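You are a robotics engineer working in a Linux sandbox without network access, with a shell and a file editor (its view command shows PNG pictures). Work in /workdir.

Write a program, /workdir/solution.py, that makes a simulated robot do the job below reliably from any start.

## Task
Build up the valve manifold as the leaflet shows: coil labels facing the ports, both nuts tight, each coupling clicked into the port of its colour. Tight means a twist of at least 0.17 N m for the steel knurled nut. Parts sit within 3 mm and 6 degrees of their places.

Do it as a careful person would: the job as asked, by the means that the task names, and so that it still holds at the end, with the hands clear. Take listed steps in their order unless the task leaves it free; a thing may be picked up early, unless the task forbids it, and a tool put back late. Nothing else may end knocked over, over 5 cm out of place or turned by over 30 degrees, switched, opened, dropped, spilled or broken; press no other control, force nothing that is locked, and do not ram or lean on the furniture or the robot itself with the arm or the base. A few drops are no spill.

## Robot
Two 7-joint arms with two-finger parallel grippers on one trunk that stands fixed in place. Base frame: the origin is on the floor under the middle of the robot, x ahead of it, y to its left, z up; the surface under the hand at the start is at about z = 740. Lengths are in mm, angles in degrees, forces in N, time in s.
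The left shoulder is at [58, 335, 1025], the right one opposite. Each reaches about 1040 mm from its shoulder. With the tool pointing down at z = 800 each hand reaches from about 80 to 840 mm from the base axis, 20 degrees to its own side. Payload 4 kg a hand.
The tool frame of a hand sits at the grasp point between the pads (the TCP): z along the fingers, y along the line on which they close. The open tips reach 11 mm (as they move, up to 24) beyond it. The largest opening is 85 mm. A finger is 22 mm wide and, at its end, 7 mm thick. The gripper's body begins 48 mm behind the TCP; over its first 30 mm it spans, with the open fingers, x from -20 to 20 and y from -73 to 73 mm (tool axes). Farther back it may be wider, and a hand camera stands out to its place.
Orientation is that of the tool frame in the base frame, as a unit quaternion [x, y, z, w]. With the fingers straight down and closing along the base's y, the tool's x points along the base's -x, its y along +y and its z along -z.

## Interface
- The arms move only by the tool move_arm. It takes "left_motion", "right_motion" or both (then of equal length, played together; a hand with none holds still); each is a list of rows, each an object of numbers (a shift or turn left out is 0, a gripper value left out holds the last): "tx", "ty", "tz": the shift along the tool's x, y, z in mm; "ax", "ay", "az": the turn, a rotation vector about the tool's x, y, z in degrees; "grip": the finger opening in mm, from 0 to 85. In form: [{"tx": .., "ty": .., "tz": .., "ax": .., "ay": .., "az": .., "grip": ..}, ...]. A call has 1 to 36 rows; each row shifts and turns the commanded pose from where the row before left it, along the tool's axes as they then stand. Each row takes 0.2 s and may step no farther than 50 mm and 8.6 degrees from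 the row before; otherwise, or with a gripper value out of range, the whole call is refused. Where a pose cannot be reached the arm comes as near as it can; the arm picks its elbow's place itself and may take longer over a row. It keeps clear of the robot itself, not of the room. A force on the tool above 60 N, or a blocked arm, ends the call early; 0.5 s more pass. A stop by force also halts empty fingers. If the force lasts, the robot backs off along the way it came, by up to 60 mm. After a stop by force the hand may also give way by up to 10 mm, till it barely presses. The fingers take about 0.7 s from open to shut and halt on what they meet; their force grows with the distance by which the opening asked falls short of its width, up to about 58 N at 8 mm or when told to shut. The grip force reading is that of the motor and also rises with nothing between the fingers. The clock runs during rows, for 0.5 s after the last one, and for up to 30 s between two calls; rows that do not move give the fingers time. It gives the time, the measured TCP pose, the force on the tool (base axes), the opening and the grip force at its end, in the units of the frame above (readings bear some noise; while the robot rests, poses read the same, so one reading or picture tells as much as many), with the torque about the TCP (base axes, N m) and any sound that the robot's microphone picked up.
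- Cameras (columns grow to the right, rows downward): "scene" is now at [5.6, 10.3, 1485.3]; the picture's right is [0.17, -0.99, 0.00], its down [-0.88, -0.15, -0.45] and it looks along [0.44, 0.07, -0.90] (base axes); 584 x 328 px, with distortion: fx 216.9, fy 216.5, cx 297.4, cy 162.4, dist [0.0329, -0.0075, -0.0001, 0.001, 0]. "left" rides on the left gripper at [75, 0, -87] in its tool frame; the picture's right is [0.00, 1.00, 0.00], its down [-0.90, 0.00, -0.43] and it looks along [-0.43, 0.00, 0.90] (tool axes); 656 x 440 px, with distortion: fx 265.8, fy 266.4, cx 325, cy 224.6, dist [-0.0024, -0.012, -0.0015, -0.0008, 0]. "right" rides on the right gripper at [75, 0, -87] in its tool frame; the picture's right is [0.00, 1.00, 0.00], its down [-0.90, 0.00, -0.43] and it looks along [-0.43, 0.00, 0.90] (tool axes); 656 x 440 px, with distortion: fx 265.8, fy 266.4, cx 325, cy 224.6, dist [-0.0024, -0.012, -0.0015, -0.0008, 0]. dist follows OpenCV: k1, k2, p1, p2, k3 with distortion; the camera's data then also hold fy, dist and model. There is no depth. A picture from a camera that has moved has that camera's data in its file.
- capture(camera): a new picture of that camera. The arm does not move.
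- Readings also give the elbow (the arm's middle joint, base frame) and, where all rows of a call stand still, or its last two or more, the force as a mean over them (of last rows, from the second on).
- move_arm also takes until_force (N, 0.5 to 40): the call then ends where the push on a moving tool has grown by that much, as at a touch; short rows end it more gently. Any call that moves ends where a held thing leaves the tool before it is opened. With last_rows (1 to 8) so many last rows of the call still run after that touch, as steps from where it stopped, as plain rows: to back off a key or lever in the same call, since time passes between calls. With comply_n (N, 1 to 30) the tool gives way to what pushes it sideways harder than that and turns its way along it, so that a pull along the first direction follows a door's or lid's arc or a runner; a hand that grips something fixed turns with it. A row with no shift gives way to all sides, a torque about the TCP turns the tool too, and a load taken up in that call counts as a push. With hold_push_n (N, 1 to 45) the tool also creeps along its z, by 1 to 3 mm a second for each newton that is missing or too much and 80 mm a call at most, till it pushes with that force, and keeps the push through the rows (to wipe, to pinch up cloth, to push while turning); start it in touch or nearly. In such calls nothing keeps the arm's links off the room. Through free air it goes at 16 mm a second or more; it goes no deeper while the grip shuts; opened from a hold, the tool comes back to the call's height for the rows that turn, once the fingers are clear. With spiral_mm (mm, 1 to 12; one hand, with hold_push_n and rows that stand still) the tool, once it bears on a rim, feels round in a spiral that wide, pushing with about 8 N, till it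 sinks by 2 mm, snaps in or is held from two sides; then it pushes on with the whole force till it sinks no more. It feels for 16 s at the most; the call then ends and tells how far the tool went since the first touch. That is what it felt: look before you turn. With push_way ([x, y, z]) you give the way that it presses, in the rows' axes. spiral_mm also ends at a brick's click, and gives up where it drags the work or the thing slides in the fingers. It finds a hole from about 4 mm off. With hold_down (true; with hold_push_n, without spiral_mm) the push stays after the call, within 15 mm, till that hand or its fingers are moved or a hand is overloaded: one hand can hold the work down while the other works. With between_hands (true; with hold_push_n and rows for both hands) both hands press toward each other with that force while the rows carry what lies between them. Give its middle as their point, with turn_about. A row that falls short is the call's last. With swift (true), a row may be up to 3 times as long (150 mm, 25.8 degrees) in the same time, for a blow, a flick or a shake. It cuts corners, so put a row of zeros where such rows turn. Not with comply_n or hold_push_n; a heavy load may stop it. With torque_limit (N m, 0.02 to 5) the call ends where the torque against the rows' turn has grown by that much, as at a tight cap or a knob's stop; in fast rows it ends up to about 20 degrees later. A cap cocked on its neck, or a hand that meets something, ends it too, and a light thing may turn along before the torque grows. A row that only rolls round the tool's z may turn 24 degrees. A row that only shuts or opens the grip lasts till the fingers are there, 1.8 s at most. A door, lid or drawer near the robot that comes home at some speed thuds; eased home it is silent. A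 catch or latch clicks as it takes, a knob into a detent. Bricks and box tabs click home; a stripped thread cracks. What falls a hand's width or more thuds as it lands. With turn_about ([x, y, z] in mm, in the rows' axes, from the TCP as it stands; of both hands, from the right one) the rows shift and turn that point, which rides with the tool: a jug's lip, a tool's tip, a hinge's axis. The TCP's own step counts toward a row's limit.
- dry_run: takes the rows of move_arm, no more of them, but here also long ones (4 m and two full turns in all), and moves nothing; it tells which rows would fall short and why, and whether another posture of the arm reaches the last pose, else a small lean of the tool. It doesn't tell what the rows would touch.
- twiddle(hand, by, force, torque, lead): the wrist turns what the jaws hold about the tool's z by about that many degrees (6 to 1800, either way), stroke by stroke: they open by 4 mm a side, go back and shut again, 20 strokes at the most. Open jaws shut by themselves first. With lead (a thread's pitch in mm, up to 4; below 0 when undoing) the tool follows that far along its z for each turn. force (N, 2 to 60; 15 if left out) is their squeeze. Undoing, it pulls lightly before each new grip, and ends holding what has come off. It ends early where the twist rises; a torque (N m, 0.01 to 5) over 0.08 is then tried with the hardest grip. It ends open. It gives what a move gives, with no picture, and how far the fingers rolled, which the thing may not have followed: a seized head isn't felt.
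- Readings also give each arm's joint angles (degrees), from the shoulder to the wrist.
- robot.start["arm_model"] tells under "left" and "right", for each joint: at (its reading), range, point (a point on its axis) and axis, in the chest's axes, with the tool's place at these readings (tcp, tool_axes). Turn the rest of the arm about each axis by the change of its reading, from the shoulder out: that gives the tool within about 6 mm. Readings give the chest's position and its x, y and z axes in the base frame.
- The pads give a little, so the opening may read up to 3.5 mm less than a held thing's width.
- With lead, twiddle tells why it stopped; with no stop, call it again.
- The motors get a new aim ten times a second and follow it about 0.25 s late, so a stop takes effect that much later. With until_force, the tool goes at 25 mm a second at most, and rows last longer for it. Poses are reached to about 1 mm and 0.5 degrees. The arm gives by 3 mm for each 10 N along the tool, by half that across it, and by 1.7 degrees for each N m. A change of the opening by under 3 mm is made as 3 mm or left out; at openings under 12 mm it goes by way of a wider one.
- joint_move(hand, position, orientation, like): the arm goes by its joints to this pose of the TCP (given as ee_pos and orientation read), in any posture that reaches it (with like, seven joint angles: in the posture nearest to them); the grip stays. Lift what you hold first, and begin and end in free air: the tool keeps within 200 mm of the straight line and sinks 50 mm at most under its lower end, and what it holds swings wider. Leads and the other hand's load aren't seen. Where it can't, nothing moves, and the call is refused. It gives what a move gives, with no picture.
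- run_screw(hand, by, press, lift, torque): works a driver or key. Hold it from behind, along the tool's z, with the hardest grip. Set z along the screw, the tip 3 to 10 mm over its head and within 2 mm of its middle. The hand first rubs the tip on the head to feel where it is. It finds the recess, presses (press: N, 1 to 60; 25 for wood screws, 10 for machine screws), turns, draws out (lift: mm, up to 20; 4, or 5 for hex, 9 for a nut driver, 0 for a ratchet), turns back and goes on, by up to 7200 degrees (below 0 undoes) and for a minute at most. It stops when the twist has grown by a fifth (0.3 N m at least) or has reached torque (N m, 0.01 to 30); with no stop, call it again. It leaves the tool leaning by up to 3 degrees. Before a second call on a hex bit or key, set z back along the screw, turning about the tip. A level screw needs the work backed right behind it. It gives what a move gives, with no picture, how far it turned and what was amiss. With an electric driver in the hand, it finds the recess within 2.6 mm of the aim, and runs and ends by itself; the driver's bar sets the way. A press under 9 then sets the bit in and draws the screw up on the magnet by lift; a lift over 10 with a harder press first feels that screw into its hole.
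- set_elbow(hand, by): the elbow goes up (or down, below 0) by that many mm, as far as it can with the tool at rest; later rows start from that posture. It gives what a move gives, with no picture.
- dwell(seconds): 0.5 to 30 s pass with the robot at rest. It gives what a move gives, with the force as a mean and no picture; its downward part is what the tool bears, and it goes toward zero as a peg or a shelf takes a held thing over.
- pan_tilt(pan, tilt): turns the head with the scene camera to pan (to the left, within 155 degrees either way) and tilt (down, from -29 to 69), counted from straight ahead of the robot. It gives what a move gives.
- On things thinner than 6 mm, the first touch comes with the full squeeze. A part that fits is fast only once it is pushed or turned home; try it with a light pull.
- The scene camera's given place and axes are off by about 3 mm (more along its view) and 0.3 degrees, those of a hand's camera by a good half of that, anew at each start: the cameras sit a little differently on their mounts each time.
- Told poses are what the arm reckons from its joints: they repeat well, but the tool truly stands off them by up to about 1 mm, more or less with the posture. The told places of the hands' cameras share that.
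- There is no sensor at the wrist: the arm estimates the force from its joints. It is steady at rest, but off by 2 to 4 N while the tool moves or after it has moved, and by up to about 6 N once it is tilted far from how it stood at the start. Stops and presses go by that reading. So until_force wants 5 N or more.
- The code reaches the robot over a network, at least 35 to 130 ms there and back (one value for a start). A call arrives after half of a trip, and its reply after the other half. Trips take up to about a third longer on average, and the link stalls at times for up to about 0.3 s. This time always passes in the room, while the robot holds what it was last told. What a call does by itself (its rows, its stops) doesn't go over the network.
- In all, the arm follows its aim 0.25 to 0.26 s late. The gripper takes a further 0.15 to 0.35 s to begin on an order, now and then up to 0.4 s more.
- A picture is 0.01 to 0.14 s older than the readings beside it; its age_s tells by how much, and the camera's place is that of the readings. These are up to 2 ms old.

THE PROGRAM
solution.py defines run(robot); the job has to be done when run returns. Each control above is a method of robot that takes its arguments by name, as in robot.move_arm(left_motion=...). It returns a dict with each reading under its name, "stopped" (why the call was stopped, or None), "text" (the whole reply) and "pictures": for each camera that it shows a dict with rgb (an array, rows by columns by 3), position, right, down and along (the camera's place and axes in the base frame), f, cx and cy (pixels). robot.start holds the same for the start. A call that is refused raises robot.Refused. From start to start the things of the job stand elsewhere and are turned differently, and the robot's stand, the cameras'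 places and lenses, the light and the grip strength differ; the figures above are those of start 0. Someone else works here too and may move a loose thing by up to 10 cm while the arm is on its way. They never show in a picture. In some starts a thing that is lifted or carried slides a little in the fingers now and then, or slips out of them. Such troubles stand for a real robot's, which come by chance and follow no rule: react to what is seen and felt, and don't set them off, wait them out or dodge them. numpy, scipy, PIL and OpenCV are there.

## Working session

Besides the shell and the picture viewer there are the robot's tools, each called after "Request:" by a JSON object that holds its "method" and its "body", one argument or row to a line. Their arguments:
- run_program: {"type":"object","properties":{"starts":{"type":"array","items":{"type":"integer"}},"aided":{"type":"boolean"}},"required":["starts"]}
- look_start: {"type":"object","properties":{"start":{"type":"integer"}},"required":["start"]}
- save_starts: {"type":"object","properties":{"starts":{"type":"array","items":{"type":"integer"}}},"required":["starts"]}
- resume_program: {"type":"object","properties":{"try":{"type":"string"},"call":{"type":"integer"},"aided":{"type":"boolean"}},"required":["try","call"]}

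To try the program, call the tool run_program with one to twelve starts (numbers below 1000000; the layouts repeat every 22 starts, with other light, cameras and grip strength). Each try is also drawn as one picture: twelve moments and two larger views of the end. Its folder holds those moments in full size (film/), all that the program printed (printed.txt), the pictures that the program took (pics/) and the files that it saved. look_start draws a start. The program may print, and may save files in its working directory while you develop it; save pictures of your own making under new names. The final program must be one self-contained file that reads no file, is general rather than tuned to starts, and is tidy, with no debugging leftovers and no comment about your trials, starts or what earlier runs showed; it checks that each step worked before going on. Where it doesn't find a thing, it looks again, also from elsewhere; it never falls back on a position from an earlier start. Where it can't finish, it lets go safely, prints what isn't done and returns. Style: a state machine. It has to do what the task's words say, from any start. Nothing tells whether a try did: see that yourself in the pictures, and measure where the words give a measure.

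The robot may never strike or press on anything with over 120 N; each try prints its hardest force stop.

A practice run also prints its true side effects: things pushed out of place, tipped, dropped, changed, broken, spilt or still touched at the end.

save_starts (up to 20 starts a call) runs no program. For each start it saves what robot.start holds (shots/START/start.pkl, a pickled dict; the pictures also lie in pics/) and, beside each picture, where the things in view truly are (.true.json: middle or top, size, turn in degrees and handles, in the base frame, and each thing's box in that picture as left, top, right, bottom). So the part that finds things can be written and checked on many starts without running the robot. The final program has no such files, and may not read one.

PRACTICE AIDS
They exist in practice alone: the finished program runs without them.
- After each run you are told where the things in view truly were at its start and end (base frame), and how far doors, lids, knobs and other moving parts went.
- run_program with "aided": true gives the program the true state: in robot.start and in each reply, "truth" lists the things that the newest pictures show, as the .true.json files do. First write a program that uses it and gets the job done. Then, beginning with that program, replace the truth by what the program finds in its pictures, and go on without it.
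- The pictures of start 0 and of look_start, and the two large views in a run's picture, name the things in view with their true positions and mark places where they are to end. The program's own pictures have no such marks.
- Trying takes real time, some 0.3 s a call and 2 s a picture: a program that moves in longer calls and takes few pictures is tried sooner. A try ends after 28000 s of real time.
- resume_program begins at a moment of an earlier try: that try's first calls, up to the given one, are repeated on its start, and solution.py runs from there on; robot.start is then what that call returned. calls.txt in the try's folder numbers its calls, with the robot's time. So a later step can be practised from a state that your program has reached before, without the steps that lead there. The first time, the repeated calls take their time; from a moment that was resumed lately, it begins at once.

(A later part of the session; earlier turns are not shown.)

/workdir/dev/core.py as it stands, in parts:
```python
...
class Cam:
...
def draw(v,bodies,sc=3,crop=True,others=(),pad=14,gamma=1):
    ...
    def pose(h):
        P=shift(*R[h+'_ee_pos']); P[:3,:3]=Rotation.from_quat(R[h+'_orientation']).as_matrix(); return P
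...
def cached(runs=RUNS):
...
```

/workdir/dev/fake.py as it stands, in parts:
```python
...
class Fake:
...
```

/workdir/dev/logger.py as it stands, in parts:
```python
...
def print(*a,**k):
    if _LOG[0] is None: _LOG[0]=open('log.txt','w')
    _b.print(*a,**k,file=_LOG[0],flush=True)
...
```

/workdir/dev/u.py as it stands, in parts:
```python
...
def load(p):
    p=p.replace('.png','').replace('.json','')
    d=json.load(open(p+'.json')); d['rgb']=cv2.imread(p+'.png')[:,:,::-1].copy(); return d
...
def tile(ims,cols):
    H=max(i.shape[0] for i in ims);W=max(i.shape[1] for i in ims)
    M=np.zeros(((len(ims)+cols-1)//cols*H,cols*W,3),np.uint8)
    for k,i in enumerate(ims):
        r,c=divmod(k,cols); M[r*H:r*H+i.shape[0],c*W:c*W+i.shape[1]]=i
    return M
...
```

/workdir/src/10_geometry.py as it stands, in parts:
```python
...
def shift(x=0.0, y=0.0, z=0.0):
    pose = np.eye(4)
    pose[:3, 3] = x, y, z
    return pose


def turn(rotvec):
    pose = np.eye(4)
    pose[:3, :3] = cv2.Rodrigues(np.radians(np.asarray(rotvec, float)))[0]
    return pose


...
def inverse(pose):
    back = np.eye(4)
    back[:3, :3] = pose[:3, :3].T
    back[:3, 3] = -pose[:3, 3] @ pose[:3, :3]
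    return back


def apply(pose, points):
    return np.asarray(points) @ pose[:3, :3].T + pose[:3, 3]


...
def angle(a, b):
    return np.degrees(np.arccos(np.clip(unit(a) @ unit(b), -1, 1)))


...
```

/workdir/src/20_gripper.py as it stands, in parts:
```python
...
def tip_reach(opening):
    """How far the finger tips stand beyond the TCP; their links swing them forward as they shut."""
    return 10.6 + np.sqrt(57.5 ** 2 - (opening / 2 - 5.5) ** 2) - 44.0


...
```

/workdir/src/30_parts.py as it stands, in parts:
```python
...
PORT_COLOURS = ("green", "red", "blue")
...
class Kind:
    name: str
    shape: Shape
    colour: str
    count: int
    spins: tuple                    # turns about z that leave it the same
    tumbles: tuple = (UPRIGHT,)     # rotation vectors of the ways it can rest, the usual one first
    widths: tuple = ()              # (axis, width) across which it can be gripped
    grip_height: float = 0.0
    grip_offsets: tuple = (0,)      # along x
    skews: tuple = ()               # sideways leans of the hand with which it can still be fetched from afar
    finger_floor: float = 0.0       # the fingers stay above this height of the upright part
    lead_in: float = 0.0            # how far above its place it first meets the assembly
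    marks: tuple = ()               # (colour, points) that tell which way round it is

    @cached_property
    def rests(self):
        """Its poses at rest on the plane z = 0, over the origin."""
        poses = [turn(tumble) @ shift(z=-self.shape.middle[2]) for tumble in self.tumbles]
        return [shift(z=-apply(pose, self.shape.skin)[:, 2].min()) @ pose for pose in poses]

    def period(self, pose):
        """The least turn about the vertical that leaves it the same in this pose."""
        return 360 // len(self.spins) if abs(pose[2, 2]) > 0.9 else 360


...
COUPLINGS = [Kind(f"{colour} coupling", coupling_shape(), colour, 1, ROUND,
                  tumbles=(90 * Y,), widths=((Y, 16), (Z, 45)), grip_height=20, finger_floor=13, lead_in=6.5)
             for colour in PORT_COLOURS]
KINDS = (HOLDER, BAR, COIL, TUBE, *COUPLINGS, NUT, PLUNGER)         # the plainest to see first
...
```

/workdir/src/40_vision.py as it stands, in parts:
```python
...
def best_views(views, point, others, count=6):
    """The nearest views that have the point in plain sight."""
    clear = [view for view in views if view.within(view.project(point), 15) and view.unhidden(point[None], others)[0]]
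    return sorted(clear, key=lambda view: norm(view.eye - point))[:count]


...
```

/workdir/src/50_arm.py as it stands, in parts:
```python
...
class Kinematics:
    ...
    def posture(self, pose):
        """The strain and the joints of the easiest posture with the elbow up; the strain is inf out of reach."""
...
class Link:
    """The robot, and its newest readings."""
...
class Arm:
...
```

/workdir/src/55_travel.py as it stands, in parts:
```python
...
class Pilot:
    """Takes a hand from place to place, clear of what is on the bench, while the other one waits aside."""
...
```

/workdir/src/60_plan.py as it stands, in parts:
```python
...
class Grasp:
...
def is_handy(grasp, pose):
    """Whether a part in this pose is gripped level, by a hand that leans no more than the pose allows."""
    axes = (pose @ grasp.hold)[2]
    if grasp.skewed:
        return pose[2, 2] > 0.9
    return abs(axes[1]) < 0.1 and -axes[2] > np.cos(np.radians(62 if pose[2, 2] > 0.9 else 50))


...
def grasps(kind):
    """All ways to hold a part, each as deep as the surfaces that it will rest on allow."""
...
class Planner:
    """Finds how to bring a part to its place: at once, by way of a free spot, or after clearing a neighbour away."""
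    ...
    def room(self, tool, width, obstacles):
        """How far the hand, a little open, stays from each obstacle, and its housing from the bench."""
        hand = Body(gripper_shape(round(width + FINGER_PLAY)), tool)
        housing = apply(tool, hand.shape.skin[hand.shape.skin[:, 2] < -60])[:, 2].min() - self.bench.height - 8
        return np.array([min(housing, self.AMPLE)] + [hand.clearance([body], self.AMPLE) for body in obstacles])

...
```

```bash
cd /workdir && cat src/60_plan.py; cat dev/core.py dev/t_plan.py dev/logger.py dev/x3.py
```

```text
# ---------------------------------------------------------------- choosing grasps

HOVER = 60.0                        # how far above a grasp the hand arrives and leaves
FINGER_PLAY = 8.0                   # the least by which the fingers open wider than a part


@dataclass(eq=False)
class Grasp:
    hold: np.ndarray                # the tool's pose in the part's frame
    width: float
    cost: float = 0.0
    skewed: bool = False            # the pads meet the part at a slant, so it may tip in them


@dataclass(eq=False)
class Reach:
    """A way for an arm to have a part in its grasp at some place."""
    cost: float
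    arm: Arm
    grasp: Grasp
    tool: np.ndarray
    joints: np.ndarray
    opening: float


@dataclass(eq=False)
class Transfer:
    cost: float
    thing: Thing
    pick: Reach
    put: Reach
    home: bool                      # to its place on the manifold, or else to a free spot on the bench


def cheapest(options):
    return min(filter(None, options), key=lambda option: option.cost, default=None)


def is_handy(grasp, pose):
    """Whether a part in this pose is gripped level, by a hand that leans no more than the pose allows."""
    axes = (pose @ grasp.hold)[2]
    if grasp.skewed:
        return pose[2, 2] > 0.9
    return abs(axes[1]) < 0.1 and -axes[2] > np.cos(np.radians(62 if pose[2, 2] > 0.9 else 50))


def suits(grasp, kind, pose):
    return any(is_handy(grasp, pose @ turn(spin * Z)) for spin in kind.spins)


def grasp_from_above(tip_height, width):
    return Grasp(shift(z=tip_height + tip_reach(width)) @ DOWN, width)


@lru_cache(maxsize=None)
def grasps(kind):
    """All ways to hold a part, each as deep as the surfaces that it will rest on allow."""
    found = []
    floors = [(np.eye(4), kind.finger_floor)] + [(rest, 1.0) for rest in kind.rests]
    for (rank, (axis, width)), offset, side, pitch in product(enumerate(kind.widths), kind.grip_offsets, (1, -1), ROUND):
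        approach = apply(turn(pitch * axis), X if axis[2] else -Z)
        tips = shift(offset, 0, width / 2 if axis[2] else kind.grip_height)
        tips[:3, :3] = np.c_[np.cross(side * axis, approach), side * axis, approach]
        depths = [(at[2, 3] - floor - PAD_HALF_WIDTH * abs(at[2, 0])) / -at[2, 2]
                  for rest, floor in floors if is_handy(Grasp(tips, width), rest) for at in [rest @ tips]]
        hold = tips @ shift(z=min(depths + [10]) - tip_reach(width))
        twins = np.array([turn(spin * Z) @ hold for spin in kind.spins])
        if depths and not any(np.abs(twins - other.hold).max((1, 2)).min() < 0.01 for other in found):
            found.append(Grasp(hold, width, 2 * rank + (offset / 25) ** 2))
            if rank == pitch == 0:
                found += [skewed_grasp(kind, found[-1], sign * skew) for skew in kind.skews for sign in (-1, 1)]
    return found


def skewed_grasp(kind, grasp, skew):
    """A grasp from above, with the hand leaning along the line on which the fingers close."""
    slant, top = np.sin(np.radians(abs(skew))), 2 * kind.shape.extent[2]
    height = max(top / 2, 1 + slant * ((grasp.width + FINGER_PLAY) / 2 + 7))
    width = grasp.width * np.sqrt(1 - slant ** 2) + 2 * slant * (top - height)
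    hold = shift(z=height - grasp.hold[2, 3]) @ grasp.hold @ turn(skew * X) @ shift(z=-tip_reach(width))
    return Grasp(hold, width, grasp.cost + 2 + abs(skew) / 8, True)


def fitting_grasps(kind):
    """The grasps in which a part can be fitted; a nut is turned in its grasp, so the hand has to be on its axis."""
    return [grasp for grasp in grasps(kind) if not grasp.skewed and (kind is not NUT or grasp.hold[2, 2] < -0.999)]


class Planner:
    """Finds how to bring a part to its place: at once, by way of a free spot, or after clearing a neighbour away."""

    DETOUR = 4.0                    # the cost of putting a part down on the way
    AMPLE = 16.0                    # room for the hand beyond which more is no better

    def __init__(self, arms, bench):
        self.arms, self.bench = arms, bench

    def room(self, tool, width, obstacles):
        """How far the hand, a little open, stays from each obstacle, and its housing from the bench."""
        hand = Body(gripper_shape(round(width + FINGER_PLAY)), tool)
        housing = apply(tool, hand.shape.skin[hand.shape.skin[:, 2] < -60])[:, 2].min() - self.bench.height - 8
        return np.array([min(housing, self.AMPLE)] + [hand.clearance([body], self.AMPLE) for body in obstacles])

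    def reach(self, arm, grasp, kind, pose, obstacles, like=None):
        """The arm's best way to this grasp of a part at the pose, or None; like is a posture to keep near."""
        options, best = [], None
        for spun in (pose @ turn(spin * Z) for spin in kind.spins):
            tool = spun @ grasp.hold
            strain, joints = arm.kinematics.posture(tool) if is_handy(grasp, spun) else (np.inf, None)
            if strain < MOST_STRAIN:
                strain = max(strain, arm.kinematics.posture(shift(z=HOVER) @ tool)[0])
            if strain < MOST_STRAIN:
                change = norm(joints - (arm.joints if like is None else like))
                options.append((strain + change / 500 + (angle(tool[:3, 2], -Z) / 27) ** 2 + grasp.cost, tool, joints))
        for cost, tool, joints in sorted(options, key=lambda option: option[0]):
            if best and cost > best.cost - 0.1:
                break
            room = self.room(tool, grasp.width, obstacles)
            if room.min() > 1.5:
                opening = grasp.width + FINGER_PLAY + (0 if grasp.skewed else max(0, room.min() - 4))
                crowding = 8 * ((1 - room / self.AMPLE) ** 3).sum()
                best = cheapest([best, Reach(cost + crowding, arm, grasp, tool, joints, opening)])
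        return best

    def reaches(self, choice, kind, pose, obstacles):
        """The arms' ways to each grasp of the choice, the best first."""
        found = (self.reach(arm, grasp, kind, pose, obstacles) for arm, grasp in product(self.arms, choice))
        return sorted(filter(None, found), key=lambda reach: reach.cost)

    def picks(self, thing):
        return self.reaches(grasps(thing.kind), thing.kind, thing.pose, self.bench.obstacles(but=thing))

    def transfer(self, thing, pick, pose, home):
        put = self.reach(pick.arm, pick.grasp, thing.kind, pose, self.bench.obstacles(but=thing), pick.joints)
        return put and Transfer(pick.cost + put.cost + self.DETOUR * (not home), thing, pick, put, home)

    def free_spots(self, obstacles, count=5):
        """Places on the bench with room round them, near both arms and off the way in to the ports."""
        spots = grid(np.arange(max(340, self.bench.area[0][0] + 60), 640, 15), np.arange(-450, 260, 15), [self.bench.height])
        room = np.min([body.distance(spots + 3 * Z) - 60 * (body.shape is BLOCK) for body in obstacles], 0)
        far = np.max([norm((spots - arm.kinematics.shoulder)[:, :2], axis=1) for arm in self.arms], 0)
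        merit = np.minimum(room, 90) - np.clip(0.3 * (far - 560), 0, 45)
        for _ in range(count):
            spot = spots[merit.argmax()]
            merit[norm(spots - spot, axis=1) < 70] = -np.inf
            yield spot

    def stopovers(self, thing, picks, rest):
        """Ways to put a thing down on a free spot, each with the pose in which it will rest."""
        kind, obstacles = thing.kind, self.bench.obstacles(but=thing)
        picks = [pick for pick in picks if suits(pick.grasp, kind, rest)][:3]
        for spot, spin in product(self.free_spots(obstacles), range(0, kind.period(rest), 30)):
            pose = shift(*spot) @ turn(spin * Z) @ rest
            if picks and Thing(kind, pose).clearance(obstacles, 20) >= 20:
                leg = cheapest(self.transfer(thing, pick, pose, False) for pick in picks)
                if leg:
                    yield leg, pose

    def relay(self, thing, picks, puts):
        """The best first leg of a way by a free spot; failing that, one that leaves the thing more upright."""
        kind, obstacles, best = thing.kind, self.bench.obstacles(but=thing), None
        for rank, rest in enumerate(kind.rests):
            endings = [put for put in puts if suits(put.grasp, kind, rest)][:3]
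            for leg, pose in self.stopovers(thing, picks, rest):
                leg.cost += rank * self.DETOUR
                if not best or leg.cost + puts[0].cost < best.cost:
                    onward = [pick.cost + put.cost for put in endings
                              for pick in [self.reach(put.arm, put.grasp, kind, pose, obstacles, put.joints)] if pick]
                    if onward or pose[2, 2] > thing.pose[2, 2] + 0.5:
                        leg.cost += min(onward, default=50)
                        best = cheapest([best, leg])
        return best

    def set_aside(self, thing):
        """A way to put a thing on a free spot, resting as it does now."""
        rest = min(thing.kind.rests, key=lambda rest: norm(rest[2, :3] - thing.pose[2, :3]))
        return cheapest(leg for leg, _ in self.stopovers(thing, self.picks(thing), rest))

    def hemmed_in(self, part, loose, taken):
        """The loose things that will be hard to get at once this part is on the manifold."""
        fixed = [body for body in self.bench.obstacles() if body not in loose]
        for thing in loose:
            if thing is not taken and thing.clearance([part], 90) < 90:
                now, then = (min((reach.cost for reach in self.reaches(grasps(thing.kind), thing.kind, thing.pose, bodies)),
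                                 default=np.inf) for bodies in (fixed, fixed + [part]))
                if then > max(now + 1.5, self.DETOUR):
                    yield thing

    def next_transfer(self, kind, place, loose):
        """What to move next so that a part of this kind gets to the place, or None."""
        picks = {thing: self.picks(thing) for thing in loose if thing.kind is kind}
        puts = self.reaches(fitting_grasps(kind), kind, place, [body for body in self.bench.obstacles() if body not in picks])
        best = cheapest(self.transfer(thing, pick, place, True) for thing in picks for pick in picks[thing]
                        if any((put.arm, put.grasp) == (pick.arm, pick.grasp) for put in puts))
        if puts and (not best or best.cost > puts[0].cost + self.DETOUR + 1):
            best = cheapest([best] + [self.relay(thing, picks[thing], puts) for thing in picks])
        if not best:
            centres = [*picks, Thing(kind, place)]
            first = sorted((thing for thing in loose if thing not in picks and thing.clearance(centres, 70) < 70),
                           key=lambda thing: thing.clearance(centres, 70))
        else:
            first = self.hemmed_in(Thing(kind, place), loose, best.thing) if best.home else ()
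        return next(filter(None, map(self.set_aside, first)), best)


import os
os.environ['OMP_NUM_THREADS']=os.environ['OPENBLAS_NUM_THREADS']='1'
import glob,os,sys,re,json
sys.path.insert(0,'/workdir/dev')
for _f in sorted(glob.glob('/workdir/src/*.py')): exec(compile(open(_f).read(),_f,'exec'))
import u
cv2.setNumThreads(1)
class Cam:
    def __init__(s): s.pose=MOUNT.copy()
def old_views(run):
    lines=open(f'{run}/printed.txt').read().split('\n')
    pics=[p for p in sorted(glob.glob(f'{run}/pics/*.png')) if not os.path.basename(p).startswith('000')]
    cams={'left':Cam(),'right':Cam()}; out={}; k=0
    for i,l in enumerate(lines):
        if l.startswith('  snap'):
            m=re.search(r' (left|right) pos=(\[.*?\]) q=(\[.*?\]).* open=([-0-9.]*)',lines[i-1]); T=shift(*eval(m[2])); T[:3,:3]=Rotation.from_quat(eval(m[3])).as_matrix()
            v=View(u.load(pics[k]),cams[m[1]],T,float(m[4])); v.d=u.load(pics[k]); out[os.path.basename(pics[k])[:-4]]=v; k+=1
    return out,cams
def draw(v,bodies,sc=3,crop=True,others=(),pad=14,gamma=1):
    px=np.concatenate([v.contour(b,others)[1] for b in bodies]+[np.zeros(0)]); px=np.c_[px.real,px.imag]; v.size=np.array(v.rgb.shape[1::-1])
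    lo=np.zeros(2,int);hi=v.size
    if crop and len(px): lo=np.maximum(0,px.min(0)-pad).astype(int); hi=np.minimum(v.size,px.max(0)+pad).astype(int)
    if sc>20: sc=sc/max(hi-lo)
    im=cv2.resize(v.rgb[lo[1]:hi[1],lo[0]:hi[0],::-1],None,fx=sc,fy=sc,interpolation=cv2.INTER_CUBIC)
    im=(255*(im/255.)**gamma).astype(np.uint8)
    for p in px: cv2.circle(im,tuple(np.round(((p-lo+.5)*sc-.5)*16).astype(int).tolist()),14 if sc>1.5 else 6,(255,0,255),-1,cv2.LINE_AA,4)
    return im
def dimfit(model,x0,views,sig,reaches=(6,4,3,2,2),verbose=True):
    """model(x)->(list of bodies, list of camera poses). Correspondences by re-projection of nearest contour point."""
    from scipy.spatial import cKDTree
    x=np.array(x0,float); sig=np.array(sig,float); x0=x.copy()
    def pts(b,v,pose):
        eye=apply(inverse(b.pose),pose[:3,3]); s=b.shape
        axis,r=s.barrels[:,:3],s.barrels[:,3:]; tw=(eye-axis)*(1,1,0); near=r/norm(tw,axis=1,keepdims=True); side=np.cross(Z,unit(tw))*r*np.sqrt(np.maximum(0,1-near**2)); mid=axis+unit(tw)*r*near
        return np.vstack([s.lines[:,0],mid+side,mid-side])
    for reach in reaches:
        B,P=model(x); obs=[]
        for k,v in enumerate(views):
            v.camera=Cam(); v.camera.pose=inverse(v.tool)@P[k]
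            for j,b in enumerate(B):
                loc,px,n=v.contour(b,[o for o in B if o is not b])
                if len(px)<3: continue
                d,w=v.nearest_edges(px,n,reach); obs.append((k,j,cKDTree(pts(b,v,P[k])).query(loc)[1],px,n,d,w,loc))
        def f(x):
            B,P=model(x); o=[]
            for k,j,i,px,n,d,w,loc in obs:
                q=pts(B[j],views[k],P[k]); i=cKDTree(q).query(loc)[1]
                o.append(((views[k].project(apply(B[j].pose,q[i]),P[k])-px)*n).sum(1))
            return np.concatenate(o)
        d=np.concatenate([o[5] for o in obs]);w=np.concatenate([o[6] for o in obs])
        J=np.stack([f(x+1e-3*e)/1e-3 for e in np.eye(len(x))],1); J[np.abs(J)>50]=0; s=np.zeros(len(x))
        for it in range(8):
            r=d-J@s; ww=w/(1+(r/max(.4,reach/2/(1+it)))**2)**2
            H=J.T@(J*ww[:,None])+np.diag(1/sig**2); s=np.linalg.solve(H,J.T@(ww*d)-(x-x0)/sig**2)
        x+=s
        if verbose: print(reach,len(d),'mad',np.median(np.abs(r[w>.5])).round(3))
    B,P=model(x)
    for k,v in enumerate(views): v.camera.pose=inverse(v.tool)@P[k]
    return x,np.sqrt(np.diag(np.linalg.inv(H)))
np.set_printoptions(precision=2,suppress=True,linewidth=170)
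from calls import calls
import pickle,time
def load_run(run,upto=10**9):
    """views (with .truth, .n), cams, truth things merged over the captures"""
    c=calls(run); pics=sorted([p for p in glob.glob(f'{run}/pics/*.png') if '/000_' not in p],key=lambda p:int(p.split('/')[-1].split('_')[0]))
    R=dict(c[0][2]); cams={}; views=[]; T={}
    def pose(h):
        P=shift(*R[h+'_ee_pos']); P[:3,:3]=Rotation.from_quat(R[h+'_orientation']).as_matrix(); return P
    for h in ('left','right'):
        cams[h]=Cam(); cams[h].name=h
        if os.path.exists(f'{run}/pics/000_{h}.json'):
            p=json.load(open(f'{run}/pics/000_{h}.json')); C=shift(*p['position']); C[:3,:3]=Rotation.from_matrix(np.array([p['right'],p['down'],p['along']]).T).as_matrix(); cams[h].pose=inverse(pose(h))@C
    for n,(name,k,r) in enumerate(c[:upto+1]):
        R.update(r)
        if name=='capture':
            h=k['camera']; v=View(u.load(pics[len(views)]),cams[h],pose(h),R[h+'_opening']); v.truth=r.get('truth') or []; v.n=n; views.append(v)
            for t in v.truth: T[t['name'],round(t['centre'][0]/1),round(t['centre'][1]/1)]=t
    out=[]
    for t in T.values():
        if not any(o['name']==t['name'] and norm(np.subtract(o['centre'],t['centre']))<6 for o in out): out.append(t)
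    return views,cams,out
TRUE_KINDS={'valve plunger':PLUNGER,'brass core tube':TUBE,'black solenoid coil':COIL,'red clamp bar':BAR,'steel knurled nut':NUT,'valve parts holder':HOLDER,**{k.colour+' outlet coupling':k for k in COUPLINGS}}
def true_things(T):
    out=[]
    for t in T:
        k=TRUE_KINDS.get(t['name'])
        if k is None: continue
        c=t['centre']
        if t['tilt']>45: P=shift(c[0],c[1],740)@turn((t['yaw']+180)*Z)@[r for r in k.rests if abs(r[2,2])<.5][0]
        else: P=shift(c[0],c[1],t['foot_top_z'][0])@turn(t['yaw']*Z)@shift(0,-6.5*(k is COIL))
        out.append(Thing(k,P))
    return out
def true_leaflet(T):
    t=[t for t in T if 'leaflet' in t['name']][0]
    return shift(*t['centre'][:2],740)@turn((t['yaw']+90)*Z)@shift(-96)
RUNS=(0,2,3,5,7,9,10,11,12,18,20,21)
def cached(runs=RUNS):
    for run,m,mp,lp in pickle.load(open('/workdir/dev/cache.pkl','rb')):
        if run not in runs: continue
        V,c,T=load_run(f'runs/014_start{run}')
        for h in c: c[h].pose=m[h]
        B=Bench(); B.rejected=[]; B.manifold=[Body(BLOCK,mp)]+[Body(STUD,mp@shift(y=y)) for y in STUDS]; B.leaflet=[Body(LEAFLET,lp)]; B.height=mp[2,3]-30; B.wall=mp[1,3]+700; B.ports=dict(blue=54.,red=0.,green=-54.)
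        th=true_things(T)
        for t in th: t.pose=shift(z=B.height-740)@t.pose
        yield run,V,B,th
from core import *
exec(open('dev/fake.py').read())
SL=[(PLUNGER,shift(0,y,-14)) for y in STATIONS]+[(TUBE,shift(0,y,-5)) for y in STATIONS]+[(COIL,shift(0,y,0)@turn(-90*Z)) for y in STATIONS]+[(BAR,shift(0,0,36)@turn(90*Z))]+[(NUT,shift(0,y,54)) for y in STUDS]+[(k,shift(PORT_X,y,-6.5)) for k,y in zip(COUPLINGS,(-54,0,54))]
print({k.name:len(grasps(k)) for k in KINDS})
FIX={(2,'blue coupling'):1,(3,'red coupling'):1,(11,'plunger'):1,(18,'plunger'):1}
for run,V,B,th in cached(eval(sys.argv[1]) if len(sys.argv)>1 else RUNS):
    B.things=th; M=B.manifold[0].pose; B.area=M[:2, 3] + (-380, -520), M[:2, 3] + (260, 540)
    for t in th:
        if (run,t.kind.name) in FIX and t.pose[2,2]<.5:
            c=[Thing(t.kind,shift(*t.middle)@turn(a*Z)@shift(*-t.middle)@t.pose) for a in (90,-90)]; B.things=[x for x in th if x is not t]
            for x in c: B.settle(x,V)
            t.pose=max(c,key=lambda x:x.match).pose; B.things=th
    L=Link(Fake(run)); arms=[Arm(L,'left'),Arm(L,'right')]; Pilot(arms,B); P=Planner(arms,B); loose=[t for t in th if t.kind is not HOLDER]; t0=time.time(); o=[]
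    for kind,seat in SL:
        for _ in range(6):
            T=P.next_transfer(kind,M@seat,loose)
            if not T: o.append('FAIL '+kind.name); break
            o.append(f"{T.thing.kind.name[:3]}{'' if T.home else '>'}{'S'*T.pick.grasp.skewed}:{T.pick.arm.name[0]}{angle(T.pick.tool[:3,2],-Z):.0f}/{angle(T.put.tool[:3,2],-Z):.0f}({T.pick.cost:.1f},{T.put.cost:.1f})".replace('0/0',''))
            T.thing.pose=T.put.tool@inverse(T.put.grasp.hold)
            if T.home: loose.remove(T.thing); break
    print(run,round(time.time()-t0),*o)

DEV_ARM_MODEL={'left': {'at': [-19.38, 23.06, -46.13, 81.33, 16.56, 82.55, 153.42], 'range': [[-175.0, 175.0], [-126.0, 126.0], [-175.0, 175.0], [2.0, 145.0], [-175.0, 175.0], [-117.0, 117.0], [-175.0, 175.0]], 'point': [[60.0, 330.0, -128.4], [58.2, 335.1, 0.0], [133.8, 368.4, 193.6], [209.0, 390.2, 388.9], [391.3, 292.1, 363.7], [485.2, 245.0, 350.0], [485.1, 244.9, 182.5]], 'axis': [[0.0, 0.0, -1.0], [-0.3318, 0.9434, 0.0], [0.3695, 0.1299, 0.9201], [0.3959, 0.8738, -0.2824], [0.8868, -0.4436, -0.1296], [0.4474, 0.8943, 0.0002], [0.0001, 0.0002, -1.0]], 'slides': [False, False, False, False, False, False, False], 'tcp': [485.1, 244.9, 40.5], 'tool_axes': [[-1.0, 0.0, -0.0001], [0.0, 1.0, 0.0002], [0.0001, 0.0002, -1.0]]}, 'right': {'at': [-10.83, 28.76, -45.94, 77.39, 20.41, 82.23, 145.76], 'range': [[-175.0, 175.0], [-126.0, 126.0], [-175.0, 175.0], [2.0, 145.0], [-175.0, 175.0], [-117.0, 117.0], [-175.0, 175.0]], 'point': [[60.0, -330.0, -128.4], [59.0, -335.3, 0.0], [157.2, -360.6, 184.4], [253.5, -374.5, 371.1], [421.2, -253.2, 345.1], [507.9, -194.0, 330.8], [507.8, -193.8, 163.3]], 'axis': [[0.0, 0.0, 1.0], [0.1879, 0.9822, 0.0], [-0.4726, 0.0904, -0.8766], [-0.4881, 0.8014, 0.3458], [-0.8193, -0.5573, 0.1352], [-0.5624,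 0.8269, 0.0002], [0.0001, -0.0002, 1.0]], 'slides': [False, False, False, False, False, False, False], 'tcp': [507.7, -193.8, 21.3], 'tool_axes': [[-1.0, 0.0004, 0.0001], [0.0004, 1.0, 0.0002], [-0.0001, 0.0002, -1.0]]}}


# ---- development logging
import pickle as _pickle, time as _time
import builtins as _b
_LOG=[None]
def print(*a,**k):
    if _LOG[0] is None: _LOG[0]=open('log.txt','w')
    _b.print(*a,**k,file=_LOG[0],flush=True)
class Logged:
    def __init__(s,robot):
        s._r=robot; s.start={"arm_model":DEV_ARM_MODEL,**robot.start}; s.truth=robot.start.get("truth"); s.Refused=robot.Refused; s.n=0; s.f=open('calls.pkl','wb'); s.npic=0
        _pickle.dump(('start',{},{k:v for k,v in robot.start.items() if k!='pictures'}),s.f)
    def __getattr__(s,name):
        def call(**k):
            t=_time.time(); L=getattr(s._r,name)(**k); s.n+=1
            _pickle.dump((name,k,{a:b for a,b in L.items() if a!='pictures'}),s.f); s.f.flush()
            if L.get('truth'): s.truth=L['truth']
            if name=='capture': print(f'   #{s.n} capture {k["camera"]} pic{s.npic}'); s.npic+=1; return L
            h=k.get('hand') or ('left' if 'left_motion' in k else 'right')
            extra=[l for l in L['text'].split('\n') if not l.startswith(('time','left_','right_','chest','head pan','left joints allow','right joints allow'))]
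            opts={a:(len(b) if 'motion' in a else np.round(b,2).tolist()) for a,b in k.items() if a!='hand'}
            if h+'_ee_pos' in L:
                R=Rotation.from_quat(L[h+'_orientation']).as_matrix()
                print(f"   #{s.n} t={L['time']} {'' if name=='move_arm' else name} {h[0]} {str(opts).replace(chr(39),'').replace(h+'_motion: ','')} p={L[h+'_ee_pos']} yaw={heading(R[:,1])-90:.1f} tilt={angle(R[:,2],-Z):.1f} F={L[h+'_contact_force']} T={L[h+'_ft_torque']} o={L[h+'_opening']} g={L[h+'_gripper_force']} j={[round(j) for j in L[h+'_joint angles']]} rt={_time.time()-t:.1f}".replace(', ',','),*extra)
            else: print(f'   #{s.n} {name}',*extra)
            return L
        return call
class Bench0:
    height=740.; wall=490.
    def obstacles(s): return []
def run(robot):
    r=Logged(robot); link=Link(r); arms=[Arm(link,'left'),Arm(link,'right')]
    p=Pilot(arms,Bench0())
    try: p.look_over(grid((380,510,640,790),(-570,-400,-230,-60,110,280),(740,)))
    except Hitch as h: _b.print(h)
```

```bash
cd /workdir && cat dev/t_map.py dev/fake.py dev/pm.py dev/calls.py dev/det2.sh dev/t_det.py; python3 dev/t_plan.py "[10]"; python3 dev/t_map.py "[10]"; ls view
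```

```text
from core import *
ims=[]
for n in eval(sys.argv[1]):
    T=[]
    for f in glob.glob(f'shots/{n}/**/*.true.json',recursive=True):
        d=json.load(open(f)); d=d if isinstance(d,list) else d.get('things',d)
        for t in d:
            if not any(o['name']==t['name'] and o['centre']==t['centre'] for o in T): T.append(t)
    if n in RUNS: T=load_run(f'runs/014_start{n}')[2]
    th=true_things(T); im=np.full((390,640,3),255,np.uint8); s=.62
    px=lambda P:np.c_[(390-P[:,1])*s,(930-P[:,0])*s].round().astype(np.int32)
    M=[c[2] for c in pickle.load(open('dev/cache.pkl','rb')) if c[0]==n]
    bodies=th+[Body(LEAFLET,true_leaflet([t])) for t in T if "leaflet" in t["name"]]+[Body(BLOCK,m) for m in M]
    col=dict(red=(0,0,255),green=(0,160,0),blue=(255,0,0),brass=(0,170,220),slate=(130,100,80),black=(0,0,0),steel=(200,0,200))
    for b in bodies:
        for c in b.shape.corners: cv2.fillConvexPoly(im,cv2.convexHull(px(apply(b.pose,c))),col[b.kind.colour] if hasattr(b,'kind') else (190,190,190))
    for y in (335,-335): cv2.circle(im,tuple(px(np.array([[58,y]]))[0].tolist()),int(722*s),(0,200,0))
    cv2.putText(im,f'{n} ({len(th)})',(3,380),0,.6,0); cv2.rectangle(im,(0,0),(639,389),0); ims.append(im)
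cv2.imwrite('view/a.png',u.tile(ims,3))
# kinematic stand-in for the robot, to try motion logic offline
import pickle
class Fake:
    class Refused(Exception): pass
    def __init__(s,n):
        s.start=pickle.load(open(f'/workdir/shots/{n}/start.pkl','rb')); s.r={k:v for k,v in s.start.items() if k!='pictures'}; L=Link(s); s.a={h:Arm(L,h) for h in ('left','right')}; s.T={h:a.pose for h,a in s.a.items()}; s.q={h:a.joints for h,a in s.a.items()}; s.rows=0; s.calls=0; s.swings=0
    def out(s,h):
        s.calls+=1; s.r.update({h+'_ee_pos':s.T[h][:3,3].round(1).tolist(),h+'_orientation':Rotation.from_matrix(s.T[h][:3,:3]).as_quat().tolist(),h+'_joint angles':s.q[h].round(1).tolist(),'stopped':None,'text':''}); return dict(s.r)
    def move_arm(s,**k):
        h='left' if 'left_motion' in k else 'right'
        for r in k[h+'_motion']:
            v=np.array([r.get(x,0) for x in ROW_KEYS],float); assert norm(v[:3])<=50 and norm(v[3:])<=8.6,v
            s.T[h]=s.T[h]@twist(v); q=s.a[h].kinematics.follow(s.q[h],[s.T[h]]); s.rows+=1
            if q is None: print('BIND',h,s.q[h].round(),s.T[h][:3,3]); q=s.a[h].kinematics.posture(s.T[h])[1]
            s.q[h]=q
            if 'grip' in r: s.r[h+'_opening']=r['grip']
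        return s.out(h)
    def joint_move(s,hand,position,orientation,like):
        T=shift(*position); T[:3,:3]=Rotation.from_quat(orientation).as_matrix(); s.T[hand]=T; s.q[hand]=np.array(like); s.swings+=1; return s.out(hand)
    def capture(s,camera): return dict(pictures={camera:s.start['pictures'][camera]},text='')
import sys; sys.path.insert(0,'dev')
import u,glob,cv2
f=[p for p in sorted(glob.glob(sys.argv[1]+'/pics/*.png'),key=lambda p:int(p.split('/')[-1].split('_')[0])) if '/000_' not in p]
idx=eval(sys.argv[2]); crop=eval(sys.argv[3]) if len(sys.argv)>3 else None
ims=[]
for i in idx:
    im=cv2.imread(f[i])
    if crop: im=cv2.resize(im[crop[1]:crop[3],crop[0]:crop[2]],None,fx=crop[4],fy=crop[4],interpolation=cv2.INTER_CUBIC)
    cv2.putText(im,str(i),(3,14),0,.5,(0,255,255)); ims.append(im)
cv2.imwrite('view/a.png',u.tile(ims,min(3,len(ims))))
import pickle
def calls(run):
    f=open(run+'/calls.pkl','rb'); o=[]
    while True:
        try: o.append(pickle.load(f))
        except EOFError: return o
(timeout 280 python3 -u dev/t_det.py "[0,2,3,5,7,9]" > /tmp/a.txt 2>&1 & timeout 280 python3 -u dev/t_det.py "[10,11,12,18,20,21]" > /tmp/b.txt 2>&1; wait); cat /tmp/a.txt /tmp/b.txt | grep -v '^ *rej$' | sed -E 's/(part|clam|coil|core):[01]\.[0-9]+ //g; s/\[0\.9.*leaflet/leaflet/' | cut -c1-220
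from core import *
for run in eval(sys.argv[1]) if len(sys.argv)>1 else RUNS:
    V,c,T=load_run(f'runs/014_start{run}'); th=true_things(T); t0=time.time(); cs=[]
    for h in c: c[h].pose=MOUNT; cs.append(calibrate(c[h],[v for v in V if v.camera is c[h]][:6],85.2))
    B=Bench(); B.rejected=[]; B.find_manifold(V); t1=time.time(); ls=B.find_leaflet(V); t2=time.time(); B.rejected=B.seek(V,B.area); t3=time.time()
    m=B.manifold[0]; D=inverse(true_leaflet(T))@B.leaflet[0].pose if B.leaflet else np.eye(4)*np.nan
    print(run,np.array(cs),m.pose[:3,3],'leaflet',round(ls,2),D[:2,3].round(),heading(D[:3,0]).round(),'t',np.diff([t0,t1,t2,t3]).round(1),'missing',[k.name for k in B.missing()])
    o=[]
    for t in B.things:
        q=min([x for x in th if x.kind is t.kind],key=lambda x:norm(x.middle-t.middle)); a=min(gap(q.pose@turn(s*Z),t.pose)[1] for s in t.kind.spins) if t.kind.spins is not ROUND else angle(q.pose[:3,2],t.pose[:3,2]); e=norm((q.middle-t.middle)[:2])
        o.append(f'{t.kind.name[:4]}:{t.match:.2f}'+(f'(!{e:.1f},{a:.0f})' if e>2 or a>4 else ''))
    print('   ',*o); print('    rej',*[f'{t.kind.name[:4]}:{t.match:.2f}{t.middle[:2].round()}' for t in B.rejected if t.match>.3])
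{'parts holder': 0, 'clamp bar': 65, 'coil': 66, 'core tube': 28, 'green coupling': 29, 'red coupling': 29, 'blue coupling': 29, 'nut': 24, 'plunger': 29}
10 28 plu:r15/15(0.6,5.6) plu:l15/15(0.5,5.7) plu:r15/15(0.6,5.7) cor:r(0.3,1.7) cor:r(0.3,1.6) cor:r(0.2,1.7) coi:r15/15(0.6,2.3) coi:r(0.3,2.6) coi:r15/15(0.6,4.6) cla:r(0.3,5.1) nut:r(0.2,0.8) nut:r(0.4,0.9) FAIL green coupling red>:r15/0(3.0,2.2) red:l45/45(3.2,4.5) blu:r45/45(3.1,4.7)
a.png
b.png
```

View /workdir/view/a.png

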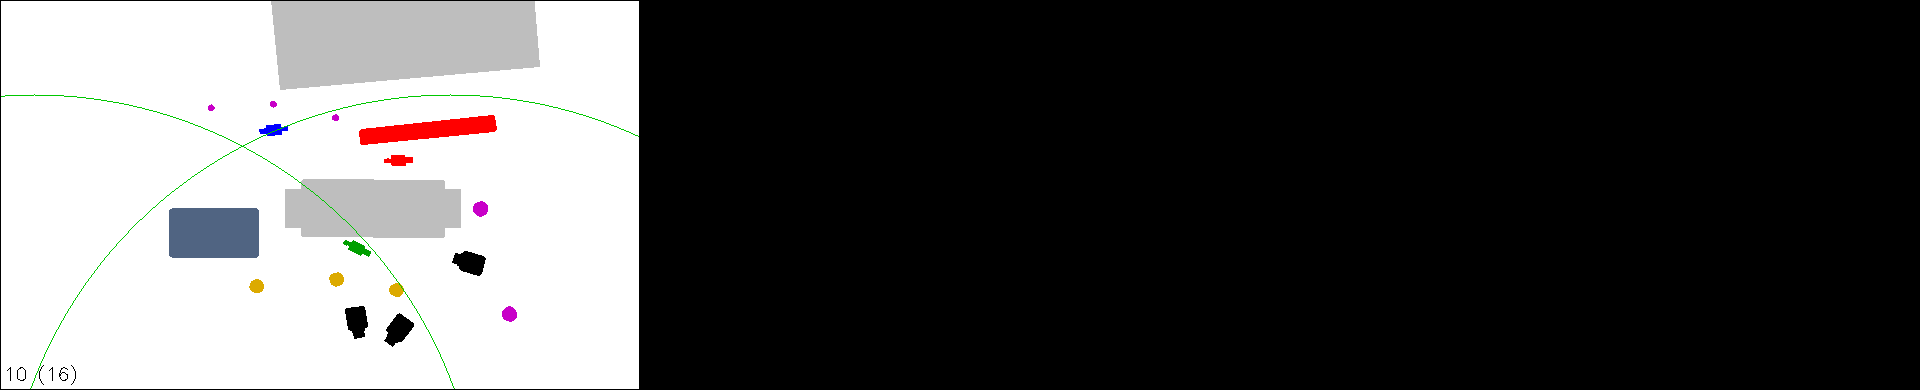

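```bash
cd /workdir && cat > dev/t_g.py <<'E'
from core import *
exec(open('dev/fake.py').read())
for run,V,B,th in cached([10]):
    B.things=th; M=B.manifold[0].pose
    L=Link(Fake(run)); arms=[Arm(L,'left'),Arm(L,'right')]; Pilot(arms,B); P=Planner(arms,B)
    t=[t for t in th if t.kind is COUPLINGS[0]][0]
    print(inverse(M)@t.pose, apply(inverse(M),t.middle))
    for g in grasps(t.kind):
        for s in t.kind.spins:
            sp=t.pose@turn(s*Z)
            if is_handy(g,sp):
                T=sp@g.hold
                print(g.width,round(angle(T[:3,2],-Z)),round(angle(g.hold[:3,2],-Z)),s,P.room(T,g.width,B.manifold).min().round(1),[round(a.kinematics.posture(T)[0],1) for a in arms])
    ims=[draw(v,[t],300,pad=40) for v in best_views(V,t.middle,())[:3]]
    cv2.imwrite('view/a.png',u.tile(ims,3))
E
python3 dev/t_g.py
```

```text
[[  0.    -0.9    0.44 -95.29]
 [  0.     0.44   0.9    5.73]
 [ -1.     0.     0.   -22.27]
 [  0.     0.     0.     1.  ]] [-85.47  25.98 -22.27]
16 45 45 180 -12.8 [np.float64(0.0), np.float64(0.0)]
16 30 60 180 -10.7 [np.float64(0.0), np.float64(0.0)]
16 45 135 0 -3.2 [inf, np.float64(0.0)]
16 30 120 0 -5.2 [inf, np.float64(0.1)]
16 15 105 0 -6.4 [inf, np.float64(0.1)]
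16 0 90 0 -7.8 [np.float64(0.0), np.float64(0.0)]
16 15 75 0 -9.4 [np.float64(0.0), np.float64(0.0)]
16 30 60 0 -10.7 [np.float64(0.0), np.float64(0.0)]
16 45 45 0 -12.9 [np.float64(0.0), np.float64(0.0)]
16 45 45 180 -12.8 [np.float64(0.0), np.float64(0.0)]
16 45 135 0 -3.2 [inf, np.float64(0.0)]
16 30 120 0 -5.2 [inf, np.float64(0.1)]
16 15 105 0 -6.4 [inf, np.float64(0.1)]
16 0 90 0 -7.8 [np.float64(0.0), np.float64(0.0)]
16 15 75 0 -9.4 [np.float64(0.0), np.float64(0.0)]
16 45 45 0 -12.9 [np.float64(0.0), np.float64(0.0)]
45 0 90 0 -8.5 [np.float64(0.0), np.float64(0.0)]
45 15 90 15 -11.3 [inf, np.float64(0.0)]
45 30 90 30 -13.4 [inf, np.float64(0.0)]
45 45 90 45 -14.9 [inf, np.float64(0.0)]
45 45 90 315 -8.9 [np.float64(0.0), np.float64(0.0)]
45 30 90 330 -8.0 [np.float64(0.2), np.float64(0.1)]
45 15 90 345 -7.6 [np.float64(0.0), np.float64(0.1)]
45 15 90 0 -10.6 [inf, np.float64(0.0)]
45 30 90 15 -13.2 [inf, np.float64(0.0)]
45 45 90 30 -14.9 [inf, np.float64(0.0)]
45 45 90 300 -7.0 [np.float64(0.0), np.float64(0.0)]
45 30 90 315 -6.8 [np.float64(0.1), np.float64(0.1)]
45 15 90 330 -7.2 [np.float64(0.0), np.float64(0.1)]
45 0 90 345 -8.3 [np.float64(0.0), np.float64(0.0)]
45 30 90 0 -13.3 [inf, np.float64(0.0)]
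45 45 90 15 -14.0 [inf, np.float64(0.0)]
45 45 90 285 -5.1 [np.float64(0.0), np.float64(0.0)]
45 30 90 300 -5.6 [np.float64(0.1), np.float64(0.1)]
45 15 90 315 -6.6 [np.float64(0.0), np.float64(0.1)]
45 0 90 330 -8.3 [np.float64(0.0), np.float64(0.0)]
45 15 90 345 -11.2 [inf, np.float64(0.0)]
45 45 90 0 -14.9 [inf, np.float64(0.0)]
45 45 90 270 -3.1 [np.float64(0.0), np.float64(0.0)]
45 30 90 285 -4.3 [np.float64(0.1), np.float64(0.1)]
45 15 90 300 -5.9 [np.float64(0.0), np.float64(0.1)]
45 0 90 315 -8.1 [np.float64(0.0), np.float64(0.0)]
45 15 90 330 -10.5 [inf, np.float64(0.0)]
45 30 90 345 -12.9 [inf, np.float64(0.0)]
45 0 90 0 -8.5 [np.float64(0.0), np.float64(0.0)]
45 15 90 15 -11.3 [inf, np.float64(0.0)]
45 30 90 30 -13.4 [inf, np.float64(0.0)]
45 45 90 45 -14.9 [inf, np.float64(0.0)]
45 45 90 315 -7.4 [np.float64(0.0), np.float64(0.0)]
45 30 90 330 -8.0 [np.float64(0.1), np.float64(0.1)]
45 15 90 345 -7.6 [np.float64(0.0), np.float64(0.1)]
45 15 90 0 -10.6 [inf, np.float64(0.0)]
45 30 90 15 -13.2 [inf, np.float64(0.0)]
45 45 90 30 -14.9 [inf, np.float64(0.0)]
45 45 90 300 -5.7 [np.float64(0.0), np.float64(0.0)]
45 30 90 315 -6.8 [np.float64(0.1), np.float64(0.1)]
45 15 90 330 -7.2 [np.float64(0.0), np.float64(0.1)]
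45 0 90 345 -8.3 [np.float64(0.0), np.float64(0.0)]
45 30 90 0 -13.3 [inf, np.float64(0.0)]
45 45 90 15 -14.0 [inf, np.float64(0.0)]
45 45 90 285 -4.1 [np.float64(0.0), np.float64(0.0)]
45 30 90 300 -5.6 [np.float64(0.1), np.float64(0.1)]
45 15 90 315 -6.6 [np.float64(0.0), np.float64(0.1)]
45 0 90 330 -8.3 [np.float64(0.0), np.float64(0.0)]
45 15 90 345 -11.2 [inf, np.float64(0.0)]
45 45 90 0 -14.9 [inf, np.float64(0.0)]
45 45 90 270 -2.2 [np.float64(0.0), np.float64(0.0)]
45 30 90 285 -4.3 [np.float64(0.1), np.float64(0.1)]
45 15 90 300 -5.9 [np.float64(0.0), np.float64(0.1)]
45 0 90 315 -8.1 [np.float64(0.0), np.float64(0.0)]
45 15 90 330 -10.5 [inf, np.float64(0.0)]
45 30 90 345 -12.9 [inf, np.float64(0.0)]
```

```bash
cd /workdir && python3 - <<'E'
import re
def sub(f,a,b):
    s=open(f).read(); assert s.count(a)==1,(f,a,s.count(a)); open(f,'w').write(s.replace(a,b))
sub('src/30_parts.py','''    finger_floor: float = 0.0 ''','''    ends: tuple = ()                # (height, width) of thin ends by which it can be fetched out of a tight spot
    finger_floor: float = 0.0 ''')
sub('src/30_parts.py','''grip_height=20, finger_floor=13, lead_in=6.5)
             for colour in PORT_COLOURS]''','''grip_height=20, finger_floor=13, lead_in=6.5,
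                  ends=((-1, 8), (46, 7))) for colour in PORT_COLOURS]''')
sub('src/60_plan.py','''for sign in (-1, 1)]
    return found
''','''for sign in (-1, 1)]
    for (height, width), spin in product(kind.ends, (0, 180)):
        found.append(Grasp(shift(z=height) @ turn(90 * Y) @ turn(spin * Z) @ shift(z=6 - tip_reach(width)), width, 4))
    return found
''')
E
cat > dev/sub.py <<'E'
def sub(f,a,b):
    f='/workdir/src/'+f+'.py' if '/' not in f else f
    s=open(f).read(); assert s.count(a)==1,(f,a,s.count(a)); open(f,'w').write(s.replace(a,b))
E
python3 dev/t_plan.py "[10]"; cat dev/t_cp.py; python3 - <<'E'
import pickle,numpy as np
for r,m,mp,lp in pickle.load(open('/workdir/dev/cache.pkl','rb')): print(r,mp[:3,3].round(1),np.degrees(np.arctan2(mp[1,0],mp[0,0])).round(1),(np.linalg.inv(mp)@lp)[:2,3].round())
E
grep -h twiddle runs/007*/printed.txt | cut -c1-400 | head; ls runs
```

```text
{'parts holder': 0, 'clamp bar': 65, 'coil': 66, 'core tube': 28, 'green coupling': 33, 'red coupling': 33, 'blue coupling': 33, 'nut': 24, 'plunger': 29}
10 28 plu:r15/15(0.6,5.6) plu:l15/15(0.5,5.7) plu:r15/15(0.6,5.7) cor:r(0.3,1.7) cor:r(0.3,1.6) cor:r(0.2,1.7) coi:r15/15(0.6,2.3) coi:r(0.3,2.6) coi:r15/15(0.6,4.6) cla:r(0.3,5.1) nut:r(0.2,0.8) nut:r(0.4,0.9) gre>:r(8.0,4.1) gre:l45/45(2.9,4.5) red>:r15/0(3.0,2.2) red:l45/45(3.2,4.5) blu:r45/45(3.1,4.7)
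from core import *
def fine(t,v,O):
    loc,px,n=v.contour(t,O)
    if len(px)<5: return 0,0
    o,w=v.nearest_edges(px,n,2); return (w*np.exp(-(o/.6)**2)).sum(),len(px)
def samp(v,P): q=v.project(P); return cv2.remap(v.smooth,np.float32(q.real),np.float32(q.imag),cv2.INTER_LINEAR)
R=[];prof=[]
for run,V,B,th in cached():
    B.things=th
    for t in th:
        if t.kind not in COUPLINGS: continue
        near=best_views(V,t.middle,(),8); O=B.obstacles(t); res=[]; B.settle(t,V); P0=t.pose
        for flip in (0,1):
            t.pose=P0@shift(z=22.75)@turn(180*flip*X)@shift(z=-22.75); P=t.pose; a=support(t,near,O)[0]; f=[];C=[];D=[];E_=[]
            for v in near:
                t.pose=P; adjust([Play([t],shift(*t.middle),(1,1,0,0,0,0))],[(v,t)],O,(2,2)); f.append(fine(t,v,O))
                ax=t.pose[:3,2]; ray=unit(v.eye-t.middle); lat=unit(np.cross(ax,ray)); r=np.arange(-6,6.01,.25)
                def strip(zs): return samp(v,apply(t.pose,np.outer(zs,Z))[:,None]+r[:,None]*lat).mean(0)
                if abs(ax@ray)<.6:
                    g=(np.gradient(strip(np.arange(2,7.)),axis=0)**2).sum(1); g=np.maximum(0,g-np.percentile(g,20))**.5; m=(g*r).sum()/g.sum(); C.append(np.sqrt((g*(r-m)**2).sum()/g.sum()))
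                if ax@ray<-.3:
                    s=strip(np.arange(10.5,12.1,.5))/v.grey; ch=np.ptp(s,axis=1); ch=np.clip(ch/max(ch[:4].mean(),ch[-4:].mean()),0,1); D.append((1-ch).sum()*.25/2)
            f=np.sum(f,0); res.append([a,f[0]/f[1],np.mean(C) if C else np.nan,np.median(D) if D else np.nan])
        t.pose=P0
        R.append(np.array(res)); print(run,t.kind.colour.ljust(5),(R[-1][0]-R[-1][1])[:3]*(100,100,1),R[-1][:,3])
0 [ 617.  -110.2  770.2] 0.1 [175. -25.]
2 [ 616.7 -210.8  770.3] -0.1 [232.  25.]
3 [ 617.2 -110.   770.1] 0.1 [196. -15.]
5 [ 666.4 -110.2  770.6] -0.0 [193.   5.]
7 [ 667.3 -211.1  769.9] -0.1 [181.  45.]
9 [ 617.1 -209.9  770.7] -0.0 [223. -80.]
10 [ 616.4 -211.1  770.3] -0.1 [187. -60.]
11 [ 617.4 -159.4  771.1] 0.1 [223.  30.]
12 [ 666.5 -210.4  769.6] 0.1 [223. -30.]
18 [ 666.4 -159.8  770.4] -0.1 [226. -75.]
20 [ 666.7 -159.6  770.9] 0.1 [217. -95.]
21 [ 717.1 -210.7  770.8] -0.1 [211. 120.]
   #99 t=320.0 twiddle r {by: 1200,force: 15,torque: 0.3,lead: 1.0} p=[617.0,-12.3,851.9] yaw=29.4 tilt=0.6 F=[-1.3,0.1,1.3] T=[-0.02,-0.16,0.13] o=35.2 g=0.0 j=[42,57,32,55,-28,74,-165] rt=51.5 fingers rolled: 960.0 strokes: 6
   #101 t=391.6 twiddle r {by: 1200,force: 15,torque: 0.3,lead: 1.0} p=[617.5,-11.8,850.3] yaw=39.7 tilt=0.6 F=[-1.5,-1.1,1.4] T=[0.25,-0.22,0.06] o=35.2 g=0.0 j=[42,57,31,56,-26,73,-156] rt=63.9 fingers rolled: 890.0 strokes: 6
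   #103 t=456.3 twiddle r {by: 1200,force: 15,torque: 0.3,lead: 1.0} p=[616.5,-12.3,849.7] yaw=-171.1 tilt=1.2 F=[-1.1,-0.7,1.7] T=[0.11,-0.28,0.15] o=35.2 g=0.0 j=[30,54,-1,56,2,68,-22] rt=79.8 fingers rolled: 604.0 strokes: 6 stopped: the twist at the wrist rose to the torque asked for
   #105 t=468.2 twiddle r {by: 1200,force: 15,torque: 0.3,lead: 1.0} p=[616.4,-12.2,849.8] yaw=-177.1 tilt=1.2 F=[-0.7,-0.3,1.2] T=[0.23,-0.26,0.21] o=35.2 g=0.1 j=[30,54,0,56,0,68,-27] rt=16.1 fingers rolled: 1.0 strokes: 2 stopped: the twist at the wrist rose to the torque asked for
002_start1
004_start0
005_start0
006_start0
007_start0
008_start0
009_start0
010_start0
011_start0
012_start0
014_start0
014_start10
014_start11
014_start12
014_start18
014_start2
014_start20
014_start21
014_start3
014_start5
014_start7
014_start9
```

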